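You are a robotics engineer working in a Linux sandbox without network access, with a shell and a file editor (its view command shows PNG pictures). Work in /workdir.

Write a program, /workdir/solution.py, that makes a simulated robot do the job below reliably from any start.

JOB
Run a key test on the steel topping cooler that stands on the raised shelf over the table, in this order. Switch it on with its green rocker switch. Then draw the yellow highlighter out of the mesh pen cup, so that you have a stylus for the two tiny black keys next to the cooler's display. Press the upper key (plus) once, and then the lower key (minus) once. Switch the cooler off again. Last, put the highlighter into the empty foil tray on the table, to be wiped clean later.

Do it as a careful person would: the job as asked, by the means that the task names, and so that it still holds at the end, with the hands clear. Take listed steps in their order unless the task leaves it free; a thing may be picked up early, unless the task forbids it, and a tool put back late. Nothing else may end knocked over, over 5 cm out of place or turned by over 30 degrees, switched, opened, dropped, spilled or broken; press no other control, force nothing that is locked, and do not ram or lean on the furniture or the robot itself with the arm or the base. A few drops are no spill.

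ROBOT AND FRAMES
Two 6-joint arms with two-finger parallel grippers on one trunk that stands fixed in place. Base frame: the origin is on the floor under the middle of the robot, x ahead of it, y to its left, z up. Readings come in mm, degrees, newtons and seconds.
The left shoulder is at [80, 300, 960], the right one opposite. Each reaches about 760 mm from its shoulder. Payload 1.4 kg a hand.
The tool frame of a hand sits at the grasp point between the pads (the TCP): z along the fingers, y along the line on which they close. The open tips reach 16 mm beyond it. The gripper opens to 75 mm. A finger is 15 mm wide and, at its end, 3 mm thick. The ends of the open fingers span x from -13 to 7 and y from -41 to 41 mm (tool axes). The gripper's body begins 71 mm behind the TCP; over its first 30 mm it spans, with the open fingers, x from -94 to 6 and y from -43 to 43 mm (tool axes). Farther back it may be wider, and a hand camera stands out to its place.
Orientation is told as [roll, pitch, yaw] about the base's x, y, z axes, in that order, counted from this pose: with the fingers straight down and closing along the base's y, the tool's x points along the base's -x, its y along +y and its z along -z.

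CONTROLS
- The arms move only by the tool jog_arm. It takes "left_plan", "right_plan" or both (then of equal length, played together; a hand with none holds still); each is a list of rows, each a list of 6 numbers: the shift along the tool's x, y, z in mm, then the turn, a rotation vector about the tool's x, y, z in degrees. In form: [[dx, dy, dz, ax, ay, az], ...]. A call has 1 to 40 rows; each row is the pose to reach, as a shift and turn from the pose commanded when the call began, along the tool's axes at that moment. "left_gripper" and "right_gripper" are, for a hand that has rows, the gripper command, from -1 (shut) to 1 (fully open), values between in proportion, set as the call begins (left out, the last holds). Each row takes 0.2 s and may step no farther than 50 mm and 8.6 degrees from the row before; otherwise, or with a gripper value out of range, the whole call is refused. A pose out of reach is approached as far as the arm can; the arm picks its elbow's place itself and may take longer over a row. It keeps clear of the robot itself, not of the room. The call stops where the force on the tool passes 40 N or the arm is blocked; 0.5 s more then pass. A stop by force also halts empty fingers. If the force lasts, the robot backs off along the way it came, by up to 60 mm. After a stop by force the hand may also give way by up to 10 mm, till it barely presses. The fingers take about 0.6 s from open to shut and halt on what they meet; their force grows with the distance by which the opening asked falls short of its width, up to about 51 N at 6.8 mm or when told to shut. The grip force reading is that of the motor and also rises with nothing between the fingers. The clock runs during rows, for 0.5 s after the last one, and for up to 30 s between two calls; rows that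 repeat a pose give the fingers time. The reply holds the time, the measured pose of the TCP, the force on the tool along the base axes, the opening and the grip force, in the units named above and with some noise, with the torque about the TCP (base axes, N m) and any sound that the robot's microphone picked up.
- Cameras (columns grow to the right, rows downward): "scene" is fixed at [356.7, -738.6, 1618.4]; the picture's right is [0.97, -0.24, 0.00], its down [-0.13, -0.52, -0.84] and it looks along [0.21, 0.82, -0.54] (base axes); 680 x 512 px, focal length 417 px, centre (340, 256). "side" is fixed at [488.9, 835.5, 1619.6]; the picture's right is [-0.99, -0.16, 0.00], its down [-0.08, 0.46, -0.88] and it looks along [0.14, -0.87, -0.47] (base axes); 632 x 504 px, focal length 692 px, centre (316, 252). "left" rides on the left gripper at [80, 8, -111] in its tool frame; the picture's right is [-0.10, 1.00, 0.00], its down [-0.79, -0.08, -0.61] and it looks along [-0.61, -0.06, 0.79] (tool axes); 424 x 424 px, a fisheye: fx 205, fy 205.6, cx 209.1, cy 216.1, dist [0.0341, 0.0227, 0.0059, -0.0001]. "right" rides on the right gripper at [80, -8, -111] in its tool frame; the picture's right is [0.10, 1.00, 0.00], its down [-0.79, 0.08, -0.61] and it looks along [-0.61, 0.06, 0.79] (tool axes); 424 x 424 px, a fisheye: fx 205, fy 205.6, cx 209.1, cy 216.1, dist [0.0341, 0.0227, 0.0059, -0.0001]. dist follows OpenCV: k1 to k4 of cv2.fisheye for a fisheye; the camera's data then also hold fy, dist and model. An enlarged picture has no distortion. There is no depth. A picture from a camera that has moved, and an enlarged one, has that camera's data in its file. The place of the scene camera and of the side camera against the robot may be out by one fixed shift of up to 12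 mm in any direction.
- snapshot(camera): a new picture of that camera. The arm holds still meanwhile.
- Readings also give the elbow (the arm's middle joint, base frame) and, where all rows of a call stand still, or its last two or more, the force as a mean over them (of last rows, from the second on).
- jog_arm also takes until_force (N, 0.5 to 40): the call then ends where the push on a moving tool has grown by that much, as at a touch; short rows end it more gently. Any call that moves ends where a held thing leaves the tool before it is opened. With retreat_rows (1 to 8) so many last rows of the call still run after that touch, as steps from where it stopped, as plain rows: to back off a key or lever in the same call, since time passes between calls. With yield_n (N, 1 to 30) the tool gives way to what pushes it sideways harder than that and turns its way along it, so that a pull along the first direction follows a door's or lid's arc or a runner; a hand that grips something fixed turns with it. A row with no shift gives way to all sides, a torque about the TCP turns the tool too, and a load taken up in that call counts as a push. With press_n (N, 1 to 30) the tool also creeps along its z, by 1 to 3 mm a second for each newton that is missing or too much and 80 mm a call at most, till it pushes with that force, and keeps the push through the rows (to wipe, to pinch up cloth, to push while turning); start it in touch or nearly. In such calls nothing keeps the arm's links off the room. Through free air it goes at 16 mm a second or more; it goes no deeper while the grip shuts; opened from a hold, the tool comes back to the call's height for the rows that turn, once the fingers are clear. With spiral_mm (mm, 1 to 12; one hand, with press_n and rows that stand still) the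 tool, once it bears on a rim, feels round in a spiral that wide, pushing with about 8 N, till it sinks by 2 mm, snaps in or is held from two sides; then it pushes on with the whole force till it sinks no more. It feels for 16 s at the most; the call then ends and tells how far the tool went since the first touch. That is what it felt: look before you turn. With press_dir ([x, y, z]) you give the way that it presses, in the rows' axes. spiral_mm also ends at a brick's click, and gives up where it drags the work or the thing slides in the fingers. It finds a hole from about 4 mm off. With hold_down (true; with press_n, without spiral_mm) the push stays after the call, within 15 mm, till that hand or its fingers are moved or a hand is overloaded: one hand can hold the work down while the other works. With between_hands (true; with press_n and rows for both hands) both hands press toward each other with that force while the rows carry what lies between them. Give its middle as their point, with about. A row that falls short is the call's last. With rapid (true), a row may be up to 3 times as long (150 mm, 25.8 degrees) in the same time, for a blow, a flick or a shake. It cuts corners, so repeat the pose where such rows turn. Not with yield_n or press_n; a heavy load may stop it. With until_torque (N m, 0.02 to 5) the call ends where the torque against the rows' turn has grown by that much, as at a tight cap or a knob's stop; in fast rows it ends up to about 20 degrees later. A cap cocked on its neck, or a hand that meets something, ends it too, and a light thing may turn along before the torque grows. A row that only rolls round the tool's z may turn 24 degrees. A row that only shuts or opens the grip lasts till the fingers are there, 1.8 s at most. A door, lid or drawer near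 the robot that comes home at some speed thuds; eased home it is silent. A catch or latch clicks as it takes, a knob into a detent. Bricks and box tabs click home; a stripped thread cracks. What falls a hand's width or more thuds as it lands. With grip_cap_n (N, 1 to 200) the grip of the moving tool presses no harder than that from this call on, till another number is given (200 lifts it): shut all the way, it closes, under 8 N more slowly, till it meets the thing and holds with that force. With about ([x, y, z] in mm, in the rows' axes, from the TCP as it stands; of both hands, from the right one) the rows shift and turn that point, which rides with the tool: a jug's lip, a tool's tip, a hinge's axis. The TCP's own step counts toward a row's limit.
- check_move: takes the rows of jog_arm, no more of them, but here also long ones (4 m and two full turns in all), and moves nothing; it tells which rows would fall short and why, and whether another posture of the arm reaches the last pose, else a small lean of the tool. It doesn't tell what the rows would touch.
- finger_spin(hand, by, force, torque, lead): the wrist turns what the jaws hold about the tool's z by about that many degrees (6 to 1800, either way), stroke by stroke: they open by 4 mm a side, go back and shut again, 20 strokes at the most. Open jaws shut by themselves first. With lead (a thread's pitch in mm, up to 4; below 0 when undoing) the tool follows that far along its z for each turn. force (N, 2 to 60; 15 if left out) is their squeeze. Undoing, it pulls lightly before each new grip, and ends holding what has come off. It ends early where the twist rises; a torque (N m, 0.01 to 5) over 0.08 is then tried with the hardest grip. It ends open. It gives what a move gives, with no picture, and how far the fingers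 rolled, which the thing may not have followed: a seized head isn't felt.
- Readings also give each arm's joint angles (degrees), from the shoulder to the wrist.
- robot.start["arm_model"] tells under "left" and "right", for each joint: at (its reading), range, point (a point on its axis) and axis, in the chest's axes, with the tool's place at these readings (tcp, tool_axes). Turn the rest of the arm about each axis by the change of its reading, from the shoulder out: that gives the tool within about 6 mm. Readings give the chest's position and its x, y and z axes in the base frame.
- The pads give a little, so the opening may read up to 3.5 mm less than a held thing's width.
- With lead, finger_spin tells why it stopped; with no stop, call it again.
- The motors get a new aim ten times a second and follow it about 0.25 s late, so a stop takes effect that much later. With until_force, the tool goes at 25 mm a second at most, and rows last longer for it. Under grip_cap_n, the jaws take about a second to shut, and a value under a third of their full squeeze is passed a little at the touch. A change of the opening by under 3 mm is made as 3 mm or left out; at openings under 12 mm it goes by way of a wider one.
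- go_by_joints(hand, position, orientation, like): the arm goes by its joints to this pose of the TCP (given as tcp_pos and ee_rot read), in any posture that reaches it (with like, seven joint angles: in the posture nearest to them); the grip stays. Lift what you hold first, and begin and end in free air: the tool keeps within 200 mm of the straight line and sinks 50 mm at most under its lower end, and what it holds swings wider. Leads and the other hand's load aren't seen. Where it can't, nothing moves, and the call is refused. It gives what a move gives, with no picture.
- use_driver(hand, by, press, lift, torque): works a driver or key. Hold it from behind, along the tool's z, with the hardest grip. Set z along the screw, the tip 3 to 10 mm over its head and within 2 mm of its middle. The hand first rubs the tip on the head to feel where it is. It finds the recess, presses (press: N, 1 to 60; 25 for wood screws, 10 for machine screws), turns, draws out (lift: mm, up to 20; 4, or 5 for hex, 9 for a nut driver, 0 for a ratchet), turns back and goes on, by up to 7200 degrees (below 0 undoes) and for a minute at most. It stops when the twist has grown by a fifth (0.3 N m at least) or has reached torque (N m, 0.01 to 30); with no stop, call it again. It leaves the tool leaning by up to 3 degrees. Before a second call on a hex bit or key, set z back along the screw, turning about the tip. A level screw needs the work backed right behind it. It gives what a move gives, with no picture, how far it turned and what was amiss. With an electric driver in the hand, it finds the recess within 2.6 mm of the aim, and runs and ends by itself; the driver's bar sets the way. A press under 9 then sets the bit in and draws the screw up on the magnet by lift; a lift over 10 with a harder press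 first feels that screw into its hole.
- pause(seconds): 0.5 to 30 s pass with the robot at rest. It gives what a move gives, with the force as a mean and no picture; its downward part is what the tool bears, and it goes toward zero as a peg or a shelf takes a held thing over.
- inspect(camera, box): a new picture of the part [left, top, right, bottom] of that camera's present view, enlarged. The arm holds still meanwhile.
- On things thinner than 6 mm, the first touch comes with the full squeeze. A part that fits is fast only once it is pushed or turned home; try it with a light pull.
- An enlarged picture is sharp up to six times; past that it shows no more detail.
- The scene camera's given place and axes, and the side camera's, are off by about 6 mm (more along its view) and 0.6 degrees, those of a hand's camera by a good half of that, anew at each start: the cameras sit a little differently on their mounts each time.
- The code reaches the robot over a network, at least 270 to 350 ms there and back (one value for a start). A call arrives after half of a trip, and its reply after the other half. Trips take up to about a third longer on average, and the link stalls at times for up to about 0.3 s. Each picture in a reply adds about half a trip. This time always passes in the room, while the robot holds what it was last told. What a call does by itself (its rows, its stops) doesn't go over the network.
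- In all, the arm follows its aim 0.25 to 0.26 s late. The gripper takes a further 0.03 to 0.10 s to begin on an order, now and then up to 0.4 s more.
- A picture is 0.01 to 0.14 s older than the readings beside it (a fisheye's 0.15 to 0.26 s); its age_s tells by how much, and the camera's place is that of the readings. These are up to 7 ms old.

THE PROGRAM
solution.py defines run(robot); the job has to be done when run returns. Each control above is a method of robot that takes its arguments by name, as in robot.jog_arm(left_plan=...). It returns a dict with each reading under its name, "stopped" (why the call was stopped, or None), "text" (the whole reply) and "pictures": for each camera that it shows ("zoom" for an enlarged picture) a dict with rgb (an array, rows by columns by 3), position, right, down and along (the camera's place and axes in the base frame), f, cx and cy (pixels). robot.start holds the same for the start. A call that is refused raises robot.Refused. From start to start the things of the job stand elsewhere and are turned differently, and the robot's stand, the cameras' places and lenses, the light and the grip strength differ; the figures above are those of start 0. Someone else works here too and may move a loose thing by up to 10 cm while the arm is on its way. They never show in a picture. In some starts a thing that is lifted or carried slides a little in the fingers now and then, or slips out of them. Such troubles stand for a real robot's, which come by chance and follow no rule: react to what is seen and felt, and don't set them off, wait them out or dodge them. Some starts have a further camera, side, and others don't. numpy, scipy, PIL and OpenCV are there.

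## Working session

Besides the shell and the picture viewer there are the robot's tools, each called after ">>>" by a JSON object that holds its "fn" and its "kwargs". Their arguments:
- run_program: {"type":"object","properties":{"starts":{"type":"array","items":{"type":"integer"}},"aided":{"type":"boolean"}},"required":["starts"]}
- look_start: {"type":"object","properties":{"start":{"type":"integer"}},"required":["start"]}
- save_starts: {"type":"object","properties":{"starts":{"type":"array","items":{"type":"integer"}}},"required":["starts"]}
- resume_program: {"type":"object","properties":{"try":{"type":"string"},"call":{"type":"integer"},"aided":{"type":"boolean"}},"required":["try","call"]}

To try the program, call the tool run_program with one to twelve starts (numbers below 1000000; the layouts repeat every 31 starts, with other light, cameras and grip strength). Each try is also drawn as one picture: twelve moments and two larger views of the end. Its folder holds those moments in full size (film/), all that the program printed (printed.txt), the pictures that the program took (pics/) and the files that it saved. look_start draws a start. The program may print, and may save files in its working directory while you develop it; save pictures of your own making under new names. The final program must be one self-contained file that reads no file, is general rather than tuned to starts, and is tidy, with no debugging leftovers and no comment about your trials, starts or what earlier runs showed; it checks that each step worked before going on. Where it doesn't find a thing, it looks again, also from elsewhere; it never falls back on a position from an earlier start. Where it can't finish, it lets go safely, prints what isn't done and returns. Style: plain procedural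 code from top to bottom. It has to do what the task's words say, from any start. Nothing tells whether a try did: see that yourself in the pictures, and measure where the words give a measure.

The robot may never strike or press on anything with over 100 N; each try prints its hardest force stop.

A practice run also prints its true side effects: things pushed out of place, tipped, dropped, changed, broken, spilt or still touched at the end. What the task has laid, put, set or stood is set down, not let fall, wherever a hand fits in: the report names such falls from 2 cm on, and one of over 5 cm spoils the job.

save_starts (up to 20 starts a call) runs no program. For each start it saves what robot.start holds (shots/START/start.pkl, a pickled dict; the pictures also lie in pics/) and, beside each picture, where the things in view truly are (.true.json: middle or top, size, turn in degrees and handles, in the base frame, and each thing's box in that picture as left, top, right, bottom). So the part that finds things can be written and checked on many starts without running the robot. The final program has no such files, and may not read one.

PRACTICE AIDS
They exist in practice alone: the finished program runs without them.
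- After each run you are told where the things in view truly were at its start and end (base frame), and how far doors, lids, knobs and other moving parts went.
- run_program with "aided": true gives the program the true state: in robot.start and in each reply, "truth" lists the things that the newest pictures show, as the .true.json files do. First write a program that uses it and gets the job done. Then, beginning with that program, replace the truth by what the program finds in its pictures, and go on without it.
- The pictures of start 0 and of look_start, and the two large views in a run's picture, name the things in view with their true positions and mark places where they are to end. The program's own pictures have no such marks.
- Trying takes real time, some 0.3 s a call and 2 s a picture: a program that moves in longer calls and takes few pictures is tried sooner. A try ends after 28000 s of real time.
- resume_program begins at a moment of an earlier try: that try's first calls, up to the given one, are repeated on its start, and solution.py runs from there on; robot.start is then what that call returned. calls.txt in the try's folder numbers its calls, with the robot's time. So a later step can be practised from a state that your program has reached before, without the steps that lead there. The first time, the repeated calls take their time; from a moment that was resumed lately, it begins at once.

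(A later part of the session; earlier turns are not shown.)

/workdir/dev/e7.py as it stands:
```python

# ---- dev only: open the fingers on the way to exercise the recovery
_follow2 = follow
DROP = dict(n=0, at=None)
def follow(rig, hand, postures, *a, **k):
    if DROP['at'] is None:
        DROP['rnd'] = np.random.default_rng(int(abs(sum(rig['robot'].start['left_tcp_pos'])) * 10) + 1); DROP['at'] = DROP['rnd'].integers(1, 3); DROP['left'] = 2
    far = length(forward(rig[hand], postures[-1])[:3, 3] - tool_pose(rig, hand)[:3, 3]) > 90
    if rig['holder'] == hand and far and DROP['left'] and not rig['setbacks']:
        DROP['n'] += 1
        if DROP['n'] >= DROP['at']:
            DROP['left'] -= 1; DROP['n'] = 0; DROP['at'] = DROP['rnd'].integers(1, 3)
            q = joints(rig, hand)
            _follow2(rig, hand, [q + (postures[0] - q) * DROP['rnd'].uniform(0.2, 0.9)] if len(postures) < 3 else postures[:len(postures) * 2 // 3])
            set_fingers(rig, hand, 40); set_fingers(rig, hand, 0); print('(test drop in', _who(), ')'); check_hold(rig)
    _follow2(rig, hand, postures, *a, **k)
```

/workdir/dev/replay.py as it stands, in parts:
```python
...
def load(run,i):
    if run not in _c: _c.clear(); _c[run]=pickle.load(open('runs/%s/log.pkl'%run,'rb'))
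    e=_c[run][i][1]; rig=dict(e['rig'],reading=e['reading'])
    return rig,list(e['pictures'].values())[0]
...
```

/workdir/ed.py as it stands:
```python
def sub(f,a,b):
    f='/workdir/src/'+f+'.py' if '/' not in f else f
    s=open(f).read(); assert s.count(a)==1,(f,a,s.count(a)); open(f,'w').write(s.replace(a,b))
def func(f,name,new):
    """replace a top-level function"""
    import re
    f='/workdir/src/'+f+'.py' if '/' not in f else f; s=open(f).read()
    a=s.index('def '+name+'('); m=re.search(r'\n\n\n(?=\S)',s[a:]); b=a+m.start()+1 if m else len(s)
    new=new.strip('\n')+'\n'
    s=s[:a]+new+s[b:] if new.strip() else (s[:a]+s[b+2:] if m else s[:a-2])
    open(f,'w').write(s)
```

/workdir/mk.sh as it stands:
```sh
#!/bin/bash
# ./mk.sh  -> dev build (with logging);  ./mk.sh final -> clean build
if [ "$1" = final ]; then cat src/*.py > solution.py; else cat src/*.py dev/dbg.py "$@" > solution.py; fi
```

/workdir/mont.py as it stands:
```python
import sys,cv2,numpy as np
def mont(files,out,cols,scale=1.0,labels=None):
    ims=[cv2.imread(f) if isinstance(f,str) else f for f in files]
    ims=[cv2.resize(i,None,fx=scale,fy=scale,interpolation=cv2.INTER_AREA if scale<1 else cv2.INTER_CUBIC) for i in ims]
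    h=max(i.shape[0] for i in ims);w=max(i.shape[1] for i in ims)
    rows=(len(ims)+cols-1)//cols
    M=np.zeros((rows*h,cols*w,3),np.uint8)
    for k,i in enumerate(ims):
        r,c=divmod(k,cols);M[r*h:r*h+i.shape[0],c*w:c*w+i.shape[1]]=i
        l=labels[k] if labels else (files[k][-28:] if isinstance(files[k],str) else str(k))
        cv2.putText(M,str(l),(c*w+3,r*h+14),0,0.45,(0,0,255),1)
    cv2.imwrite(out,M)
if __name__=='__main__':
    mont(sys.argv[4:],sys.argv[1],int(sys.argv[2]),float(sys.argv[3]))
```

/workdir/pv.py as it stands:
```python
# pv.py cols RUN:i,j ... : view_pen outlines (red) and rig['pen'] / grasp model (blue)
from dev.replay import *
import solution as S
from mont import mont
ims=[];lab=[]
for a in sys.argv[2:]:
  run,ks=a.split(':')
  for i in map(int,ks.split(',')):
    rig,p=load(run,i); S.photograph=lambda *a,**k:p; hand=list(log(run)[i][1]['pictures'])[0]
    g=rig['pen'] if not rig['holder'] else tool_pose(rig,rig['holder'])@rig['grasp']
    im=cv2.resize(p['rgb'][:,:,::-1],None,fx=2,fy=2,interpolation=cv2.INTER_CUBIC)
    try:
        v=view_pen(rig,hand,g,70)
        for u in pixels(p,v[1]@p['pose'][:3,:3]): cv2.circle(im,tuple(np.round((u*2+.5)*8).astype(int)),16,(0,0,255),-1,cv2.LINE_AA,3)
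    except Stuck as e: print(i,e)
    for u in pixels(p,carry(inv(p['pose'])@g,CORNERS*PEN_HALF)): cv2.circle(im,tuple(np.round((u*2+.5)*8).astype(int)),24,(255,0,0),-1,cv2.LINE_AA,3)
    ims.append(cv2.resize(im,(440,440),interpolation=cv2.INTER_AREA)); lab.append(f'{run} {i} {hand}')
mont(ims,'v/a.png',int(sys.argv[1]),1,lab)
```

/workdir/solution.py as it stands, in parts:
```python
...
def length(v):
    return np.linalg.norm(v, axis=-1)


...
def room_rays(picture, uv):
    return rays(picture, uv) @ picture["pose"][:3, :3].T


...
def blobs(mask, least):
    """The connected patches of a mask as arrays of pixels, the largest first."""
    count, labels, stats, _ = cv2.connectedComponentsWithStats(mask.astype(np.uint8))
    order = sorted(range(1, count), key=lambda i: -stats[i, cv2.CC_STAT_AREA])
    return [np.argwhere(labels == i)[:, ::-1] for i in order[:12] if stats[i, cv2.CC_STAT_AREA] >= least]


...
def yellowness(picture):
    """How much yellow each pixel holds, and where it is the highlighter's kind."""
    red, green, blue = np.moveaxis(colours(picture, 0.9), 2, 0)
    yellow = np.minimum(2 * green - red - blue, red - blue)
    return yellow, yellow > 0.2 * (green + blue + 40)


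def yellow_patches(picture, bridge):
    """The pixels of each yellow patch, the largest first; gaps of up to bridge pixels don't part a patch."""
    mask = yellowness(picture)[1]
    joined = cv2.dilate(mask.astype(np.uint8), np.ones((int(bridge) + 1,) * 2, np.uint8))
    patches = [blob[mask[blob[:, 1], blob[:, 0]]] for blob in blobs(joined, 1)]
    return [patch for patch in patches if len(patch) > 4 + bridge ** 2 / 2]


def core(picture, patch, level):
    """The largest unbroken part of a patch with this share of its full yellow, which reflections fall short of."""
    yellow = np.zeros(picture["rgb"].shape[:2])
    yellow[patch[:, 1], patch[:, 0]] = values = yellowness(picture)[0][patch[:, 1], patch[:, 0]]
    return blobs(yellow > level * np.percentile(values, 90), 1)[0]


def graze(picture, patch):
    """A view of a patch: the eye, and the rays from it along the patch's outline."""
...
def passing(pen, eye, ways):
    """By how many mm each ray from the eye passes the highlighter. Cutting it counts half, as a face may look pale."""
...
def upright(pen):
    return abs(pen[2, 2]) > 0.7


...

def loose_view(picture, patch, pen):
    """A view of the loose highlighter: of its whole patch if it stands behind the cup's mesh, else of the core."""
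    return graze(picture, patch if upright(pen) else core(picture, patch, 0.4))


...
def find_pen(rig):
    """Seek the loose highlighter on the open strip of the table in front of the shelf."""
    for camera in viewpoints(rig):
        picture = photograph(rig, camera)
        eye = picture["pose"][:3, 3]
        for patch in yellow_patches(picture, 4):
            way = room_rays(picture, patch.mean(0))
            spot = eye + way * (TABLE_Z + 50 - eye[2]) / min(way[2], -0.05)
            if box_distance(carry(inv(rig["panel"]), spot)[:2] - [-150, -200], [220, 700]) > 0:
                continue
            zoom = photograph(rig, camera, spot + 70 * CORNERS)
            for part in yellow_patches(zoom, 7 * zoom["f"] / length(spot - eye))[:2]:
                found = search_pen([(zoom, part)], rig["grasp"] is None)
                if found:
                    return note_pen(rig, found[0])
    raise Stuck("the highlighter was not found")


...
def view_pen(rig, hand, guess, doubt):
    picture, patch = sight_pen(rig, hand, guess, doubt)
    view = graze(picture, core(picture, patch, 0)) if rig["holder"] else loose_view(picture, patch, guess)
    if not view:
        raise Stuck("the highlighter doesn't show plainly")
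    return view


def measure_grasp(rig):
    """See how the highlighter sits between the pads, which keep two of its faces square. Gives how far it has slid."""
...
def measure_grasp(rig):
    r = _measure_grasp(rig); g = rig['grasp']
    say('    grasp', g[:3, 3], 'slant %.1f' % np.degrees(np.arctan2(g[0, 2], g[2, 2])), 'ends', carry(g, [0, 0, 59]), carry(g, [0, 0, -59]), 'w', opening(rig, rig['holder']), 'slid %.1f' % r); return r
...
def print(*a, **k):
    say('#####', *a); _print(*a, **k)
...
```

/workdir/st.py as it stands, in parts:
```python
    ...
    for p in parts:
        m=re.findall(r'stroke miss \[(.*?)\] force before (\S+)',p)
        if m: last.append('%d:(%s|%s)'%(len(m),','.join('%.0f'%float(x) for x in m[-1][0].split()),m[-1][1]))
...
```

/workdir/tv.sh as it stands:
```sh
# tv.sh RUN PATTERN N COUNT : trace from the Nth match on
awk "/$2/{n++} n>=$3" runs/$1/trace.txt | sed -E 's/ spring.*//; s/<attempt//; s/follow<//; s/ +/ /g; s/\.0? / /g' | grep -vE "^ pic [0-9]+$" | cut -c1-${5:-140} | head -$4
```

View /workdir/v/a.png

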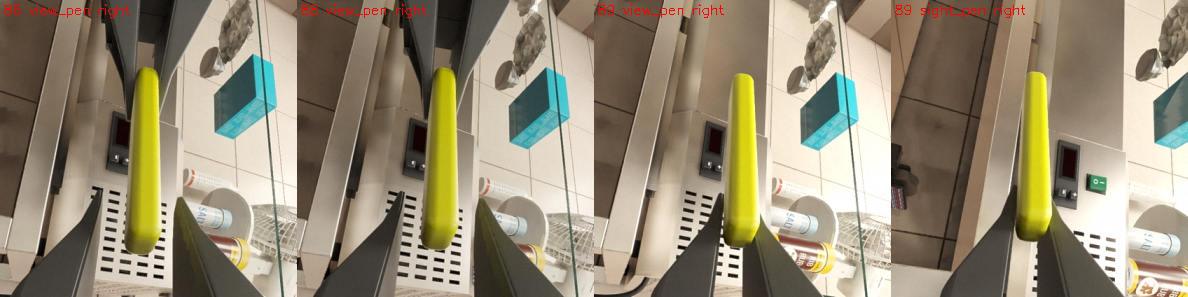

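```bash
cd /workdir && n=$(grep -n "Setback" runs/015_start61/trace.txt | head -1 | cut -d: -f1); sed -n "$((n-9)),$((n+3))p" runs/015_start61/trace.txt | sed -E 's/ spring.*//; s/<attempt//; s/follow<//; s/ +/ /g; s/\.0? / /g' | cut -c1-130; echo; awk '/===== press_key/{p++} /===== switch False/{p=0} p==2' runs/015_start61/trace.txt | grep "stroke\|####\|!!!\|<press<" | sed -E 's/ spring.*//; s/<attempt//; s/follow<//; s/ +/ /g; s/\.0? / /g; s/force before/F/; s/stroke miss//; s/reading.*//' | cut -c1-110;  awk '/===== switch False/{p++} /===== put/{p=0} p==1' runs/014_start68/trace.txt | grep "stroke\|####\|!!!\|<press<" | sed -E 's/ spring.*//; s/<attempt//; s/follow<//; s/ +/ /g; s/\.0? / /g; s/force before/F/; s/stroke miss//; s/reading.*//' | grep -v pic | cut -c1-110
```

```text
 fit_pen 1 [ 3.4 1.7 2 -0 -1.1 0 ] 87.5 0.23 [ 783.9 612 1116.7] tilt 90
 fit_pen 1 [-5.1 4.8 3.6 -0.1 3.1 -0.4] 95.7 0.18 [947 557.1 883.8] tilt 68
 fit_pen 1 [ 4.4 4.2 0.3 0 -5.8 0 ] 94.9 0.21 [944.2 557.2 903.2] tilt 90
 fit_pen 1 [-0.2 1.6 -0 3.9 -2.9 -0.1] 1.8 1.00 [775.4 597.8 904.9] tilt 39
 fit_pen 1 [-2.6 0.6 0.7 -0.1 7.6 -0 ] 3.1 1.00 [770.8 600.2 915.4] tilt 25
 fit_pen 1 [ 4.4 6.2 -5.1 -9.7 -6.8 0.2] 7.8 1.00 [799 579.5 881.8] tilt 58
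 fingers left 75 -> 75.0
 [120s] left travel<aim_camera<pick_up<take_stylus q [-17 41 42 42 101 8.] miss [-2.6 -3.5 0.5]
 pic 35 left view_pen<pick_up<take_stylus
##### Setback: the highlighter isn't where it was
 [124s] left travel<withdraw<back_off q [ -0 -35 118 17 90 0.] miss [-1.4 1.7 0.5]
 pic 36 scene find_pen<take_stylus
 pic 37 scene find_pen<take_stylus

 [193s] left travel<press<press_key q [-63 -21 129 -19 43 -90.] miss [0.5 0.3 2.8]
 [196s] left glide<press<press_key q [-61 -14 125 -21 46 -90.] miss [ 0.5 -0.4 -0.9]
  [13.7 -1.4 1.3] F 0 
  [11.6 -0.5 -1.6] F -1 
  [ 8.8 0.3 -2.2] F -1.5 
  [ 5.6 0.1 -1.4] F -2.2 
  [ 4 -0.5 0.7] F -1.3 
  [ 2.3 -0.1 0.2] F -0.8 
  [-0.1 0.8 -3 ] F -1.7 
  [-2.2 -0.1 0.5] F -0.6 
  [-5 -0.5 0.4] F -1.9 
 [220s] left glide<press<press_key q [-60 -14 127 -25 48 -90.] miss [ 0.7 0.8 -2.7]
  [11.5 1.6 2.8] F 0 
  [10.2 0.9 0.2] F -2 
  [ 8.4 -0.5 0.2] F -1.6 
  [ 6.8 -1.1 1.5] F -0.5 
  [ 4.9 -0.7 -0.3] F -0.8 
  [ 1.7 0.1 -1.7] F -2.9 
  [ 0.2 -0.1 -0.2] F -1.3 
  [-1.5 -0.3 1 ] F -0.9 
  [-2.3 -1.7 -0.3] F 0.6 
  [-4 0.1 -0.2] F 1 
  [-6.4 0.6 1 ] F 0.6 
!!! [246s] left ['heard: click'] None command<press<press_key
  [-7.4 0.7 0.8] F 1.8 
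  [-8.2 0.7 0.8] F 3.3 
 [252s] left glide<press<press_key q [-60 -19 132 -26 48 -91.] miss [-0.4 1.4 1.2]
 [245s] left travel<press<switch q [-22 18 80 -8 42 -90.] miss [-1.6 0.6 -0.9]
 [249s] left glide<press<switch q [-21 25 70 -6 44 -90.] miss [ 0.1 -1.1 2 ]
  [13.6 -1.8 -2.3] F 0 
 [256s] left glide<press<switch q [-20 25 73 -10 45 -90.] miss [ 1.2 1.4 -2 ]
  [11.4 -1.4 3.2] F 0 
  [ 9.7 -0.5 -3.3] F -0.9 
 [264s] left glide<press<switch q [-20 24 76 -14 46 -91.] miss [-0.3 1.6 -0.4]
  [12.3 1.1 1.9] F 0 
  [11.9 -1.8 -6.8] F -0.7 
 [272s] left glide<press<switch q [-19 24 79 -18 47 -91.] miss [-0.3 -0 -1.8]
  [11.9 0.5 1.7] F 0 
  [11.4 0.6 -2.5] F -0 
  [ 9.3 0.6 -3.3] F 0 
  [ 6 -0.2 -0.2] F -0.9 
  [ 4.6 0.1 -2.6] F -0.8 
  [1.9 0.1 1.5] F -0.7 
  [0.1 0.3 1.6] F -0 
  [-1.6 0.2 -0.7] F -1.3 
  [-3.6 0.1 0.4] F -0.9 
  [-4.7 0.8 0.2] F 0.3 
  [-6.3 1 0.1] F -0 
  [-7.6 -0.4 1.6] F 0.9 
  [-8.7 -0.4 -1.2] F 0.5 
!!! [306s] left ['heard: click'] None command<press<switch
  [-8.8 -0.4 -1.2] F 3.5 
  [-12.4 0.6 1.2] F 1.1 
 [312s] left glide<press<switch q [-18 19 91 -28 53 -92.] miss [ 0.3 -0.9 0.5]
```

```bash
cd /workdir && sed -i "s/DROP\['at'\] = DROP\['rnd'\].integers(1, 3); DROP\['left'\] = 2/DROP['at'] = DROP['rnd'].integers(1, 6); DROP['left'] = 1/" dev/e7.py && ./mk.sh dev/e7.py && python -c "import solution"
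```

```text
(no output)
```

>>> {"fn": "run_program", "kwargs": {"starts": [3,5,7,15,18,21,24,26], "aided": true}}

```text
start 3: the program ran to its end; ended at 451 s after 265 calls; force stops 0; side effects: none; picture: runs/020_start3/film.png
truly, at the start (base frame, mm): topping cooler power switch middle [785.0, 441.0, 1250.0], turned to -7.0 degrees (shut -7.0, open 7.0); highlighter middle [597.0, 141.0, 914.0], turned 3.0 degrees; topping cooler warmer key middle [783.0, 411.0, 1210.0], slid to -0.0 (shut 0.0, open 2.0); topping cooler colder key middle [783.0, 411.0, 1191.0], slid to -0.0 (shut 0.0, open 2.0); foil tray middle [582.0, -43.0, 871.0], turned -167.0 degrees; mesh pen cup middle [610.0, 144.0, 899.0], turned 3.0 degrees; tray sealer power switch middle [774.0, -484.0, 891.0], turned to -7.0 degrees (shut -7.0, open 7.0)
truly, at the end (base frame, mm): topping cooler power switch middle [785.0, 441.0, 1250.0], turned to -7.0 degrees (shut -7.0, open 7.0); highlighter middle [580.0, -49.0, 866.0], turned 35.0 degrees; topping cooler warmer key middle [783.0, 411.0, 1210.0], slid to -0.0 (shut 0.0, open 2.0); topping cooler colder key middle [783.0, 411.0, 1191.0], slid to -0.0 (shut 0.0, open 2.0); foil tray middle [592.0, -44.0, 871.0], turned -167.0 degrees; mesh pen cup middle [611.0, 141.0, 899.0], turned 5.0 degrees; pan divider bar middle [762.0, 471.0, 1115.0], turned 3.0 degrees
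truly, parts that move: topping cooler power switch turns from -7 (shut) to 7 (open) degrees: -7 at the start, -7 to 7 on the way, -7 at the end; topping cooler warmer key slides from 0 (shut) to 2 (open) mm: -0 at the start, -0 to 2 on the way, -0 at the end; topping cooler colder key slides from 0 (shut) to 2 (open) mm: -0 at the start, -0 to 2 on the way, -0 at the end; tray sealer power switch turns from -7 (shut) to 7 (open) degrees: -7 at the start, -7 to -7 on the way, -7 at the end; desk fan speed dial turns from 0 (shut) to 180 (open) degrees: 0 at the start, 0 to 0 on the way, 0 at the end; tape roll turns from 0 (shut) to 360 (open) degrees: -0 at the start, -0 to -0 on the way, -0 at the end
(test drop in glide<pick_up<take_stylus<attempt )
Setback: the highlighter slipped out of the fingers
Setback: no grasp reaches the highlighter

start 5: the program ran to its end; ended at 405 s after 255 calls; force stops 0; side effects: none; picture: runs/020_start5/film.png
truly, at the start (base frame, mm): topping cooler power switch middle [750.0, 269.0, 1250.0], turned to -7.0 degrees (shut -7.0, open 7.0); highlighter middle [557.0, -28.0, 914.0], turned 2.0 degrees; topping cooler warmer key middle [748.0, 239.0, 1210.0], slid to -0.0 (shut 0.0, open 2.0); topping cooler colder key middle [748.0, 239.0, 1191.0], slid to -0.0 (shut 0.0, open 2.0); foil tray middle [592.0, -231.0, 871.0], turned 60.0 degrees; mesh pen cup middle [570.0, -25.0, 899.0], turned 2.0 degrees; pan divider bar middle [728.0, 299.0, 1115.0], turned 2.0 degrees
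truly, at the end (base frame, mm): topping cooler power switch middle [750.0, 269.0, 1250.0], turned to -7.0 degrees (shut -7.0, open 7.0); highlighter middle [586.0, -240.0, 861.0], turned 140.0 degrees; topping cooler warmer key middle [748.0, 239.0, 1210.0], slid to -0.0 (shut 0.0, open 2.0); topping cooler colder key middle [748.0, 239.0, 1191.0], slid to -0.0 (shut 0.0, open 2.0); foil tray middle [598.0, -226.0, 871.0], turned 60.0 degrees; pan divider bar middle [728.0, 299.0, 1115.0], turned 2.0 degrees; mesh pen cup middle [568.0, -25.0, 899.0], turned 1.0 degrees
truly, parts that move: topping cooler power switch turns from -7 (shut) to 7 (open) degrees: -7 at the start, -7 to 7 on the way, -7 at the end; topping cooler warmer key slides from 0 (shut) to 2 (open) mm: -0 at the start, -0 to 2 on the way, -0 at the end; topping cooler colder key slides from 0 (shut) to 2 (open) mm: -0 at the start, -0 to 2 on the way, -0 at the end; desk fan speed dial turns from 0 (shut) to 180 (open) degrees: 0 at the start, 0 to 0 on the way, 0 at the end; tape roll turns from 0 (shut) to 360 (open) degrees: -0 at the start, -0 to -0 on the way, -0 at the end; tray sealer power switch turns from -7 (shut) to 7 (open) degrees: -7 at the start, -7 to -7 on the way, -7 at the end
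(test drop in glide<pick_up<take_stylus<attempt )
Setback: the highlighter slipped out of the fingers

start 7: the program ran to its end; ended at 508 s after 329 calls; force stops 0; side effects: none; picture: runs/020_start7/film.png
truly, at the start (base frame, mm): topping cooler power switch middle [463.0, 673.0, 1250.0], turned to -7.0 degrees (shut -7.0, open 7.0); highlighter middle [485.0, 319.0, 914.0], turned 38.0 degrees; topping cooler warmer key middle [479.0, 647.0, 1210.0], slid to -0.0 (shut 0.0, open 2.0); topping cooler colder key middle [479.0, 647.0, 1191.0], slid to -0.0 (shut 0.0, open 2.0); foil tray middle [662.0, 157.0, 871.0], turned -146.0 degrees; mesh pen cup middle [494.0, 329.0, 899.0], turned 38.0 degrees
truly, at the end (base frame, mm): topping cooler power switch middle [463.0, 673.0, 1250.0], turned to -7.0 degrees (shut -7.0, open 7.0); highlighter middle [660.0, 147.0, 866.0], turned 89.0 degrees; topping cooler warmer key middle [479.0, 647.0, 1210.0], slid to -0.0 (shut 0.0, open 2.0); topping cooler colder key middle [479.0, 647.0, 1191.0], slid to -0.0 (shut 0.0, open 2.0); foil tray middle [665.0, 157.0, 871.0], turned -146.0 degrees; mesh pen cup middle [495.0, 329.0, 899.0], turned 39.0 degrees; pan divider bar middle [427.0, 684.0, 1115.0], turned 39.0 degrees; spice shaker middle [594.0, 625.0, 1415.0], turned -14.0 degrees
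truly, parts that move: topping cooler power switch turns from -7 (shut) to 7 (open) degrees: -7 at the start, -7 to 7 on the way, -7 at the end; topping cooler warmer key slides from 0 (shut) to 2 (open) mm: -0 at the start, -0 to 2 on the way, -0 at the end; topping cooler colder key slides from 0 (shut) to 2 (open) mm: -0 at the start, -0 to 2 on the way, -0 at the end; desk fan speed dial turns from 0 (shut) to 180 (open) degrees: 0 at the start, 0 to 0 on the way, 0 at the end; tape roll turns from 0 (shut) to 360 (open) degrees: -0 at the start, -0 to -0 on the way, -0 at the end; tray sealer power switch turns from -7 (shut) to 7 (open) degrees: -7 at the start, -7 to -7 on the way, -7 at the end; tray sealer head turns from 0 (shut) to 62 (open) degrees: -0 at the start, -0 to -0 on the way, -0 at the end
(test drop in travel<press<press_key<attempt )
Setback: the highlighter slipped out of the fingers
Setback: the rocker didn't flip

start 15: the program ran to its end; ended at 846 s after 413 calls; force stops 0; side effects: highlighter on the floor; highlighter was dropped, not set down; picture: runs/020_start15/film.png
truly, at the start (base frame, mm): topping cooler power switch middle [789.0, 268.0, 1250.0], turned to -7.0 degrees (shut -7.0, open 7.0); highlighter middle [582.0, -20.0, 914.0], turned -1.0 degrees; topping cooler warmer key middle [785.0, 238.0, 1210.0], slid to -0.0 (shut 0.0, open 2.0); topping cooler colder key middle [785.0, 238.0, 1191.0], slid to -0.0 (shut 0.0, open 2.0); foil tray middle [600.0, -273.0, 871.0], turned -13.0 degrees; mesh pen cup middle [595.0, -18.0, 899.0], turned -1.0 degrees; pan divider bar middle [768.0, 299.0, 1115.0], turned 0.0 degrees
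truly, at the end (base frame, mm): topping cooler power switch middle [789.0, 268.0, 1250.0], turned to -7.0 degrees (shut -7.0, open 7.0); highlighter middle [321.0, 33.0, 7.0], turned -2.0 degrees; topping cooler warmer key middle [785.0, 238.0, 1210.0], slid to -0.0 (shut 0.0, open 2.0); topping cooler colder key middle [785.0, 238.0, 1191.0], slid to -0.0 (shut 0.0, open 2.0); foil tray middle [600.0, -273.0, 871.0], turned -13.0 degrees; pan divider bar middle [768.0, 299.0, 1115.0], turned 0.0 degrees
truly, parts that move: topping cooler power switch turns from -7 (shut) to 7 (open) degrees: -7 at the start, -7 to 7 on the way, -7 at the end; topping cooler warmer key slides from 0 (shut) to 2 (open) mm: -0 at the start, -0 to 2 on the way, -0 at the end; topping cooler colder key slides from 0 (shut) to 2 (open) mm: -0 at the start, -0 to 2 on the way, -0 at the end; desk fan speed dial turns from 0 (shut) to 180 (open) degrees: 0 at the start, 0 to 0 on the way, 0 at the end; tape roll turns from 0 (shut) to 360 (open) degrees: -0 at the start, -0 to -0 on the way, -0 at the end; tray sealer power switch turns from -7 (shut) to 7 (open) degrees: -7 at the start, -7 to -7 on the way, -7 at the end
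(test drop in travel<aim_camera<look_at_tray<put_in_tray )
Setback: the highlighter slipped out of the fingers
Setback: the highlighter was not found
Setback: the highlighter was not found
Setback: the highlighter was not found
Setback: the highlighter was not found
Setback: the highlighter was not found
Setback: the highlighter was not found
Setback: the highlighter was not found
Not done: put the highlighter into the tray, take the hands away

start 18: the program ran to its end; ended at 438 s after 266 calls; force stops 0; side effects: none; picture: runs/020_start18/film.png
truly, at the start (base frame, mm): topping cooler power switch middle [783.0, 305.0, 1250.0], turned to -7.0 degrees (shut -7.0, open 7.0); highlighter middle [591.0, 7.0, 914.0], turned 2.0 degrees; topping cooler warmer key middle [781.0, 275.0, 1210.0], slid to -0.0 (shut 0.0, open 2.0); topping cooler colder key middle [781.0, 275.0, 1191.0], slid to -0.0 (shut 0.0, open 2.0); foil tray middle [586.0, -163.0, 871.0], turned 153.0 degrees; mesh pen cup middle [604.0, 10.0, 899.0], turned 2.0 degrees; pan divider bar middle [761.0, 335.0, 1115.0], turned 3.0 degrees
truly, at the end (base frame, mm): topping cooler power switch middle [783.0, 305.0, 1250.0], turned to -7.0 degrees (shut -7.0, open 7.0); highlighter middle [583.0, -159.0, 866.0], turned 155.0 degrees; topping cooler warmer key middle [781.0, 275.0, 1210.0], slid to -0.0 (shut 0.0, open 2.0); topping cooler colder key middle [781.0, 275.0, 1191.0], slid to -0.0 (shut 0.0, open 2.0); foil tray middle [597.0, -165.0, 871.0], turned 153.0 degrees; pan divider bar middle [761.0, 335.0, 1115.0], turned 3.0 degrees
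truly, parts that move: topping cooler power switch turns from -7 (shut) to 7 (open) degrees: -7 at the start, -7 to 7 on the way, -7 at the end; topping cooler warmer key slides from 0 (shut) to 2 (open) mm: -0 at the start, -0 to 2 on the way, -0 at the end; topping cooler colder key slides from 0 (shut) to 2 (open) mm: -0 at the start, -0 to 2 on the way, -0 at the end; tape roll turns from 0 (shut) to 360 (open) degrees: -0 at the start, -0 to -0 on the way, -0 at the end
(test drop in glide<pick_up<take_stylus<attempt )
Setback: the highlighter slipped out of the fingers
Setback: the fingers missed the highlighter

start 21: the program ran to its end; ended at 665 s after 278 calls; force stops 0; side effects: highlighter on the floor; highlighter was dropped, not set down; picture: runs/020_start21/film.png
truly, at the start (base frame, mm): topping cooler power switch middle [704.0, -390.0, 1250.0], turned to -7.0 degrees (shut -7.0, open 7.0); highlighter middle [358.0, -462.0, 914.0], turned -43.0 degrees; foil tray middle [264.0, -709.0, 871.0], turned 124.0 degrees; mesh pen cup middle [368.0, -469.0, 899.0], turned -43.0 degrees; pan divider bar middle [710.0, -353.0, 1115.0], turned -43.0 degrees; power adaptor middle [644.0, -637.0, 865.0], turned -28.0 degrees; pail lid middle [462.0, -406.0, 458.0], turned -121.0 degrees
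truly, at the end (base frame, mm): topping cooler power switch middle [704.0, -390.0, 1250.0], turned to 6.9 degrees (shut -7.0, open 7.0); topping cooler warmer key middle [682.0, -409.0, 1210.0], slid to -0.0 (shut 0.0, open 2.0); topping cooler colder key middle [682.0, -409.0, 1191.0], slid to -0.0 (shut 0.0, open 2.0); foil tray middle [264.0, -709.0, 871.0], turned 124.0 degrees; pan divider bar middle [710.0, -353.0, 1115.0], turned -43.0 degrees; mesh pen cup middle [367.0, -468.0, 899.0], turned -43.0 degrees; spice shaker middle [675.0, -526.0, 1415.0], turned -95.0 degrees; salt shaker middle [740.0, -484.0, 1407.0], turned -103.0 degrees
truly, parts that move: topping cooler power switch turns from -7 (shut) to 7 (open) degrees: -7 at the start, -7 to 7 on the way, 6.9 at the end; topping cooler warmer key slides from 0 (shut) to 2 (open) mm: -0 at the start, -0 to -0 on the way, -0 at the end; topping cooler colder key slides from 0 (shut) to 2 (open) mm: -0 at the start, -0 to -0 on the way, -0 at the end; desk fan speed dial turns from 0 (shut) to 180 (open) degrees: 0 at the start, 0 to 0 on the way, 0 at the end; tape roll turns from 0 (shut) to 360 (open) degrees: -0 at the start, -0 to -0 on the way, -0 at the end
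(test drop in travel<press<press_key<attempt )
Setback: the highlighter slipped out of the fingers
Setback: the highlighter was not found
Setback: the highlighter was not found
Setback: the highlighter was not found
Setback: the highlighter was not found
Setback: the highlighter was not found
Setback: the highlighter was not found
Setback: the highlighter was not found
Not done: press plus, press minus, switch the cooler off, put the highlighter into the tray, take the hands away

start 24: the program ran to its end; ended at 257 s after 148 calls; force stops 0; side effects: highlighter is still touched; picture: runs/020_start24/film.png
truly, at the start (base frame, mm): topping cooler power switch middle [446.0, 729.0, 1250.0], turned to -7.0 degrees (shut -7.0, open 7.0); highlighter middle [469.0, 376.0, 914.0], turned 38.0 degrees; topping cooler warmer key middle [462.0, 704.0, 1210.0], slid to -0.0 (shut 0.0, open 2.0); topping cooler colder key middle [462.0, 704.0, 1191.0], slid to -0.0 (shut 0.0, open 2.0); foil tray middle [574.0, 263.0, 871.0], turned -151.0 degrees; mesh pen cup middle [478.0, 385.0, 899.0], turned 38.0 degrees
truly, at the end (base frame, mm): topping cooler power switch middle [446.0, 729.0, 1250.0], turned to 7.0 degrees (shut -7.0, open 7.0); highlighter middle [409.0, 702.0, 1262.0], turned 130.0 degrees; topping cooler warmer key middle [462.0, 704.0, 1210.0], slid to -0.0 (shut 0.0, open 2.0); topping cooler colder key middle [462.0, 704.0, 1191.0], slid to -0.0 (shut 0.0, open 2.0); foil tray middle [574.0, 263.0, 871.0], turned -151.0 degrees; pan divider bar middle [410.0, 741.0, 1115.0], turned 39.0 degrees; salt shaker middle [545.0, 751.0, 1407.0], turned -22.0 degrees; spice shaker middle [577.0, 681.0, 1415.0], turned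 -14.0 degrees; pan divider bar middle [212.0, 991.0, 1115.0], turned 38.0 degrees; desk fan speed dial middle [569.0, 829.0, 1570.0], turned to 0.0 degrees (shut 0.0, open 180.0); tape roll middle [628.0, 903.0, 939.0], turned to -0.0 degrees (shut 0.0, open 360.0)
truly, parts that move: topping cooler power switch turns from -7 (shut) to 7 (open) degrees: -7 at the start, -7 to 7 on the way, 7 at the end; topping cooler warmer key slides from 0 (shut) to 2 (open) mm: -0 at the start, -0 to 1.3 on the way, -0 at the end; topping cooler colder key slides from 0 (shut) to 2 (open) mm: -0 at the start, -0 to 2 on the way, -0 at the end; desk fan speed dial turns from 0 (shut) to 180 (open) degrees: 0 at the start, 0 to 0 on the way, 0 at the end; tape roll turns from 0 (shut) to 360 (open) degrees: -0 at the start, -0 to -0 on the way, -0 at the end
(test drop in travel<press<press_key<attempt )
Setback: the highlighter slipped out of the fingers
Setback: the highlighter has slid in the fingers
Setback: the highlighter has slid in the fingers
Setback: the highlighter has slid in the fingers
Setback: the highlighter has slid in the fingers
Setback: the highlighter has slid in the fingers
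Setback: the hands can't meet to pass the highlighter
Setback: the hands can't meet to pass the highlighter
Setback: the hands can't meet to pass the highlighter
Setback: the hands can't meet to pass the highlighter
Setback: the hands can't meet to pass the highlighter
Setback: the hands can't meet to pass the highlighter
Setback: there is no place to set the highlighter down
Setback: there is no place to set the highlighter down
Setback: there is no place to set the highlighter down
Setback: there is no place to set the highlighter down
Setback: there is no place to set the highlighter down
Setback: there is no place to set the highlighter down
Setback: there is no place to set the highlighter down
Setback: there is no place to set the highlighter down
Not done: switch the cooler off, put the highlighter into the tray, take the hands away

start 26: the program ran to its end; ended at 506 s after 289 calls; force stops 0; side effects: none; picture: runs/020_start26/film.png
truly, at the start (base frame, mm): topping cooler power switch middle [763.0, 366.0, 1250.0], turned to -7.0 degrees (shut -7.0, open 7.0); highlighter middle [584.0, 60.0, 914.0], turned 5.0 degrees; topping cooler warmer key middle [762.0, 336.0, 1210.0], slid to -0.0 (shut 0.0, open 2.0); topping cooler colder key middle [762.0, 336.0, 1191.0], slid to -0.0 (shut 0.0, open 2.0); foil tray middle [614.0, -150.0, 871.0], turned -175.0 degrees; mesh pen cup middle [597.0, 63.0, 899.0], turned 4.0 degrees; pan divider bar middle [740.0, 395.0, 1115.0], turned 5.0 degrees
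truly, at the end (base frame, mm): topping cooler power switch middle [763.0, 366.0, 1250.0], turned to -7.0 degrees (shut -7.0, open 7.0); highlighter middle [613.0, -152.0, 866.0], turned 163.0 degrees; topping cooler warmer key middle [762.0, 336.0, 1210.0], slid to -0.0 (shut 0.0, open 2.0); topping cooler colder key middle [762.0, 336.0, 1191.0], slid to -0.0 (shut 0.0, open 2.0); foil tray middle [637.0, -153.0, 871.0], turned -172.0 degrees; pan divider bar middle [740.0, 395.0, 1115.0], turned 5.0 degrees; mesh pen cup middle [596.0, 64.0, 899.0], turned 4.0 degrees
truly, parts that move: topping cooler power switch turns from -7 (shut) to 7 (open) degrees: -7 at the start, -7 to 7 on the way, -7 at the end; topping cooler warmer key slides from 0 (shut) to 2 (open) mm: -0 at the start, -0 to 2 on the way, -0 at the end; topping cooler colder key slides from 0 (shut) to 2 (open) mm: -0 at the start, -0 to 2 on the way, -0 at the end; desk fan speed dial turns from 0 (shut) to 180 (open) degrees: 0 at the start, 0 to 0 on the way, 0 at the end; tape roll turns from 0 (shut) to 360 (open) degrees: -0 at the start, -0 to -0 on the way, -0 at the end; tray sealer head turns from 0 (shut) to 62 (open) degrees: -0 at the start, -0 to -0 on the way, -0 at the end; tray sealer power switch turns from -7 (shut) to 7 (open) degrees: -7 at the start, -7 to -7 on the way, -7 at the end
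(test drop in travel<aim_camera<look_at_tray<put_in_tray )
Setback: the highlighter slipped out of the fingers
Setback: the tray isn't where it was
Setback: the tray was out of reach with that grasp
```

```bash
cd /workdir && ./mk.sh; grep -n "#####\|=====\|!!!\| grasp \|measure_grasp" runs/020_start24/trace.txt | sed -E 's/ +/ /g; s/sight_pen.*//; s/\.0? / /g' | tr '\n' '~' | sed -E 's/left ~[0-9]+: grasp//g' | tr '~' '\n' | cut -c1-140 | head -40
```

```text
1:===== get_ready
38:===== switch True
56:!!! [90s] left ['heard: click'] None command<press<switch
61:===== take_stylus
87: pic 33  [18.5 0.2 46.3] slant -154.1 ends [-7.3 -0.3 -6.8] [44.2 0.6 99.3] w 13.1 slid 4.5
90:===== press_key [ -4 -29.5 -39.3]
94:##### (test drop in travel<press<press_key<attempt )
95:##### Setback: the highlighter slipped out of the fingers
125: pic 42  [-33 -0.2 36 ] slant -53.7 ends [-80.5 -0.1 70.9] [14.6 -0.2 1 ] w 23.2 slid 7.9
129: pic 43  [-20.6 0.1 50.6] slant -34.2 ends [-53.8 0 99.4] [12.6 0.1 1.8] w 23 slid 39.3
133:##### Setback: the highlighter has slid in the fingers
135: pic 44  [-30 0.2 38.4] slant -49.5 ends [-74.9 0.2 76.7] [14.8 0.3 0 ] w 23 slid 31.2
139:##### Setback: the highlighter has slid in the fingers
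141: pic 45  [-33.2 -0.1 36.3] slant -53.8 ends [-80.8 -0.1 71.2] [14.5 -0 1.5] w 23 slid 8.2
146: pic 47  [-36.5 -0.1 30.1] slant -61.1 ends [-88.2 -0.2 58.6] [15.1 -0 1.6] w 23 slid 14.6
156:!!! [202s] left ['heard: click'] None command<press<press_key
161:===== press_key [ -4 -29.5 -58.3]
163: pic 53  [-19.2 0.1 46.8] slant -34.6 ends [-52.7 -0 95.4] [14.3 0.3 -1.8] w 23 slid 51.3
167:##### Setback: the highlighter has slid in the fingers
169: pic 54  [-15 0.1 40.2] slant -33.9 ends [-47.9 0 89.2] [18 0.2 -8.7] w 23 slid 8.0
174: pic 56  [-16.8 0.1 43.2] slant -34.2 ends [-49.9 0 92 ] [16.4 0.1 -5.6] w 23 slid 3.6
180:!!! [224s] left ['heard: click'] None command<press<press_key
185:===== switch False
187: pic 60  [-10.3 0 32.5] slant -33.5 ends [-42.9 -0 81.8] [ 22.2 0.1 -16.7] w 23 slid 12.6
192: pic 62  [-2.9 -0.1 20 ] slant -32.8 ends [-34.9 0 69.5] [ 29.1 -0.2 -29.6] w 23 slid 14.8
197: pic 64  [ 4.8 -0.2 6.4] slant -32.6 ends [-27 0 56.1] [ 36.6 -0.4 -43.3] w 23 slid 15.6
201:##### Setback: the highlighter has slid in the fingers
203: pic 65  [10.6 -0.2 -4 ] slant -32.5 ends [-21.1 0 45.8] [ 42.3 -0.5 -53.8] w 23 slid 11.9
208: pic 67  [ 30.6 -0.4 -44 ] slant -34.8 ends [-3 0 4.5] [ 64.3 -0.8 -92.4] w 23 slid 45.4
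212:##### Setback: the highlighter has slid in the fingers
213:##### Setback: the hands can't meet to pass the highlighter
214:##### Setback: the hands can't meet to pass the highlighter
215:##### Setback: the hands can't meet to pass the highlighter
216:##### Setback: the hands can't meet to pass the highlighter
217:##### Setback: the hands can't meet to pass the highlighter
218:##### Setback: the hands can't meet to pass the highlighter
219:===== let_go
221:##### Setback: there is no place to set the highlighter down
223:##### Setback: there is no place to set the highlighter down
225:##### Setback: there is no place to set the highlighter down
```

```bash
cd /workdir && python pv.py 4 020_start24:42,43,53,64 && python - <<'E'
import cv2
im=cv2.imread('/workdir/v/a.png'); cv2.imwrite('/workdir/v/a.png',cv2.resize(im,None,fx=.7,fy=.7,interpolation=cv2.INTER_AREA))
E
for s in 3 5 7 18 26; do echo == $s; grep -n "#####\|=====\|force on\| grasp " runs/020_start$s/trace.txt | sed -E 's/ +/ /g; s/\.0? / /g; s/grasp.*slant/g/; s/ends.* w /w/; s/^[0-9]+://' | tr '\n' ' ' | cut -c1-1300; echo; done
```

```text
== 3
===== get_ready ===== switch True ===== take_stylus ##### (test drop in glide<pick_up<take_stylus<attempt ) ##### Setback: the highlighter slipped out of the fingers ##### Setback: no grasp reaches the highlighter  g -115.4 w23.2 slid 5.3  g -114.2 w23.2 slid 1.7  g 16.3 w13.2 slid 15.8  g 17.1 w13.2 slid 2.6  g -153 w13 slid 4.4 ===== press_key [ -4 -29.5 -39.3]  g -154.8 w13 slid 3.5  g -154.9 w13 slid 0.9 ===== press_key [ -4 -29.5 -58.3]  g -155.5 w13 slid 1.1  g -155.1 w13 slid 0.7 ===== switch False  g -155.3 w13 slid 0.7  g -154.9 w13 slid 1.1  g -154.9 w13 slid 0.4 ===== put_in_tray  g -152.5 w13 slid 4.5 ===== clear_hands 

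== 5
===== get_ready ===== switch True ===== take_stylus ##### (test drop in glide<pick_up<take_stylus<attempt ) ##### Setback: the highlighter slipped out of the fingers  g -150 w23 slid 3.2 ===== press_key [ -4 -29.5 -39.3]  g -148.9 w23 slid 2.1  g -148.8 w23 slid 0.4  g -148.6 w23 slid 0.4  g -148.9 w23 slid 0.5 ===== press_key [ -4 -29.5 -58.3]  g -149.3 w23 slid 1.3  g -148.1 w23 slid 2.7 ===== switch False  g -149.3 w23 slid 2.4  g -149.3 w23 slid 0.3 ===== put_in_tray  g -149.5 w23 slid 1.6  g 23.4 w23 slid 3.2  g 24.1 w23 slid 2.6 ===== clear_hands 

== 7
===== get_ready ===== switch True ===== take_stylus  g -153.1 w13.1 slid 7.4 ===== press_key [ -4 -29.5 -39.3] ##### (test drop in travel<press<press_key<attempt ) ##### Setback: the highlighter slipped out of the fingers  g 124.8 w23.2 slid 3.0  g 124.9 w23.2 slid 0.7  g 124.7 w23.2 slid 0.7 ===== press_key [ -4 -29.5 -58.3]  g 124.5 w23.2 slid 1.6  g 124.4 w23.2 slid 0.4  g 124.4 w23.2 slid 0.1  g 124.4 w23.2 slid 0.2  g 124.5 w23.2 slid 0.3  g 124.3 w23.2 slid 1.2  g 126.1 w23.2 slid 3.5  g 127.4 w23.2 slid 2.5 ===== switch False  g 124.6 w23 slid 7.3  g 124.7 w23 slid 1.1  g 124.9 w23 slid 0.6  g 124.8 w23 slid 0.2  g 124.8 w23 slid 0.1  g 124.8 w23 slid 0.2 ##### Setback: the rocker didn't flip  g 124.4 w23 slid 2.6  g 29.1 w12.9 slid 21.3  g 28.6 w12.9 slid 3.0  g -154 w12.9 slid 6.8  g -157.6 w12.9 slid 6.7  g -158.1 w12.9 slid 1.1 ===== put_in_tray  g -154.5 w12.9 slid 5.9 ===== clear_hands 

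== 18
===== get_ready ===== switch True ===== take_stylus ##### (test drop in glide<pick_up<take_stylus<attempt ) ##### Setback: the highlighter slipped out of the fingers ##### Setback: the fingers missed the highlighter  g -134.1 w13.1 slid 10.7  g -135.1 w13.1 slid 3.2  g 24.6 w12.9 slid 1.6 ===== press_key [ -4 -29.5 -39.3]  g 23.2 w12.9 slid 5.2  g 22.8 w12.9 slid 0.9 ===== press_key [ -4 -29.5 -58.3]  g 24 w12.9 slid 2.8  g 24 w12.9 slid 0.2 ===== switch False  g 24 w12.9 slid 0.3  g 24.2 w12.9 slid 0.4 ===== put_in_tray  g 23.5 w12.9 slid 1.5  g -153.4 w13.3 slid 7.4  g -153.9 w13.1 slid 1.3 ===== clear_hands 

== 26
===== get_ready ===== switch True ===== take_stylus  g -149.4 w13.2 slid 6.8 ===== press_key [ -4 -29.5 -39.3]  g -147.4 w13 slid 4.4  g -148.2 w13 slid 1.7 ===== press_key [ -4 -29.5 -58.3]  g -147.3 w13 slid 1.6  g -147.5 w13 slid 0.4 ===== switch False  g -151.1 w13 slid 6.6  g -153.3 w13 slid 9.0 ===== put_in_tray  g -147.5 w13 slid 11.8  g 27.1 w13.2 slid 5.0 ##### (test drop in travel<aim_camera<look_at_tray<put_in_tray ) ##### Setback: the highlighter slipped out of the fingers  g -67.1 w23.3 slid 13.4 ##### Setback: the tray isn't where it was  g -66.9 w23 slid 1.8  g 24 w23 slid 4.3 ##### Setback: the tray was out of reach with that grasp  g 24.4 w23 slid 3.6  g -129.9 w13.2 slid 1.9  g -133.7 w13 slid 6.2 ===== clear_hands 
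```

View /workdir/v/a.png

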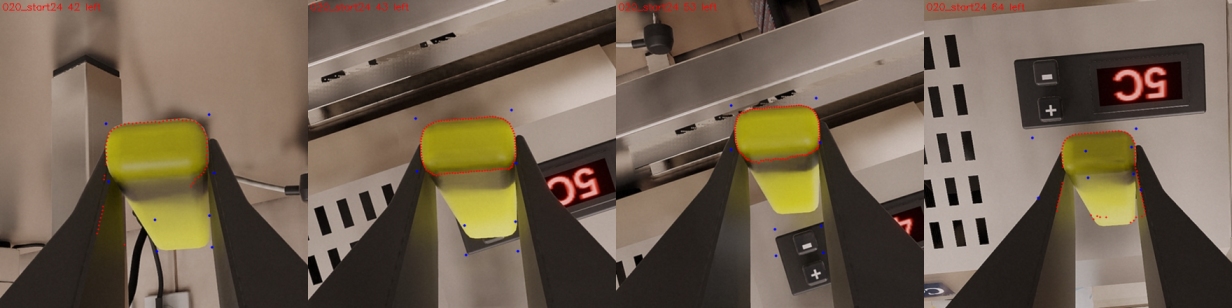

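```bash
cd /workdir && cat src/*.py > /tmp/old_solution.py && python - <<'E'
from ed import *
func('d_pen','core','''
def pieces(picture, patch, level):
    """The unbroken parts of a patch with this share of its full yellow, which reflections fall short of."""
    yellow = np.zeros(picture["rgb"].shape[:2])
    yellow[patch[:, 1], patch[:, 0]] = values = yellowness(picture)[0][patch[:, 1], patch[:, 0]]
    return blobs(yellow > level * np.percentile(values, 90), 1)
''')
func('d_pen','loose_view','''
def lies_off(picture, patch, pen):
    """By how many mm a patch's middle lies beside the highlighter."""
    return passing(pen, picture["pose"][:3, 3], room_rays(picture, patch.mean(0, keepdims=True)))[0]


def loose_view(picture, patch, pen):
    """A view of the loose highlighter: of its whole patch if it stands behind the cup's mesh, else of its core."""
    return graze(picture, patch if upright(pen) else pieces(picture, patch, 0.4)[0])


def held_view(picture, patch, pen):
    """A view of the held highlighter: of its patch's largest piece, and of those that the fingers' shadow cuts off."""
    largest, *others = pieces(picture, patch, 0)
    return graze(picture, np.concatenate([largest] + [piece for piece in others if lies_off(picture, piece, pen) < 0]))
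''')
sub('g_pen','''    eye = picture["pose"][:3, 3]
    patches = [patch for patch in yellow_patches(picture, 7 * picture["f"] / length(guess[:3, 3] - eye))
               if passing(guess, eye, room_rays(picture, patch.mean(0, keepdims=True)))[0] < doubt]
''','''    patches = yellow_patches(picture, 7 * picture["f"] / length((guess - picture["pose"])[:3, 3]))
    patches = [patch for patch in patches if lies_off(picture, patch, guess) < doubt]
''')
sub('g_pen','''    view = graze(picture, core(picture, patch, 0)) if rig["holder"] else loose_view(picture, patch, guess)
''','''    view = held_view(picture, patch, guess) if rig["holder"] else loose_view(picture, patch, guess)
''')
E
./mk.sh; cat > t48.py <<'E'
from dev.replay import *
import solution as S, glob, sys
sys.path.insert(0,'/tmp'); import old_solution as O
for f in sorted(sum([glob.glob('runs/%s*/log.pkl'%a) for a in sys.argv[1:]],[])):
    run=f.split('/')[1]
    tr=open('runs/'+run+'/trace.txt').read().splitlines()
    pics=[l for l in tr if l.startswith('  pic')]
    out={S:[],O:[]}; G={S:None,O:None}
    for l in pics:
        i=int(l.split()[1])
        if 'close_on_pen' in l: G={S:None,O:None}
        if 'measure_grasp' not in l: continue
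        for M in (O,S):
            rig,p=load(run,i); M.photograph=lambda *a,**k:p
            new=G[M] is None
            if not new: rig['grasp']=G[M]
            try: out[M].append(('*' if new else '')+'%.0f'%M.measure_grasp(rig))
            except M.Stuck as e: out[M].append('X')
            G[M]=rig['grasp']
    if out[S]!=out[O]: print(run,'\n  old',*out[O],'\n  new',*out[S])
    else: print(run,'same',*out[S])
E
(python t48.py 020 019 > /tmp/a.txt & python t48.py 015 017_start58 > /tmp/b.txt; wait; cat /tmp/a.txt /tmp/b.txt)
```

```text
019_start66 same *1 8 2 7 7 2 4 5
019_start70 same *4 4 1 3 2 2 3 6 *14 1
019_start71 same *4 6 1 1 0 4 3 1 2 2 4 1 8 *4 1
019_start73 same *3 2 1 1 1 1 1 1 1 1 0 1 *6 2
019_start74 same *4 1 1 1 4 3 0 1 *12 2
019_start85 same *5 2 1 2 1 1 2 1 2 6 *7 3
020_start15 same *6 2 3 3 1 2 0 1 *7
020_start18 same *11 3 *2 5 1 3 0 0 0 1 *7 1
020_start21 same *1
020_start24 
  old *4 *8 39 31 8 15 51 8 4 13 15 16 12 45 
  new *4 *1 1 1 2 3 1 2 0 12 9 9 4 X
020_start26 
  old *7 4 2 2 0 7 9 12 *5 *13 2 *4 4 *2 6 
  new *7 4 2 2 0 7 9 12 *5 *13 1 *4 4 *2 6
020_start3 same *5 2 *16 3 *4 3 1 1 1 1 1 0 5
020_start5 
  old *3 2 0 0 1 1 3 2 0 2 *3 3 
  new *3 2 1 1 0 2 4 2 0 2 *3 3
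020_start7 
  old *7 *3 1 1 2 0 0 0 0 1 4 2 7 1 1 0 0 0 3 *21 3 *7 7 1 6 
  new *7 *3 1 1 2 0 0 0 0 1 0 2 2 1 1 0 0 0 3 *21 3 *7 7 1 6
015_start44 same *4 7 0 4 3 3 1 5 1 7 *9 2
015_start48 same *6 7 2 0 2 3 2 5 *6 2
015_start49 same *5 3 2 1 2 1 1 2
015_start50 same *5 2 3 0 1 1 3 1 1 0 2 *8 3
015_start51 
  old *4 1 1 1 1 0 2 1 5 *6 3 
  new *4 1 1 1 1 0 2 1 5 *6 2
015_start53 same
015_start55 
  old *1 6 3 3 2 1 0 1 3 
  new *1 6 1 5 2 1 1 1 3
015_start57 same *9 3 1 1 2 5 5 7 *5 4
015_start58 same
015_start60 same *5 2 1 1 2 2 5 1 5 *7 3
015_start61 same *2 8 1 0 1 0 1 1 8
015_start62 same *7 2 1 2 2 2 2 3 *5 2
017_start58 same *5 X 14 *11 7 *4 1 4 4 0 2 0 *55 9
```

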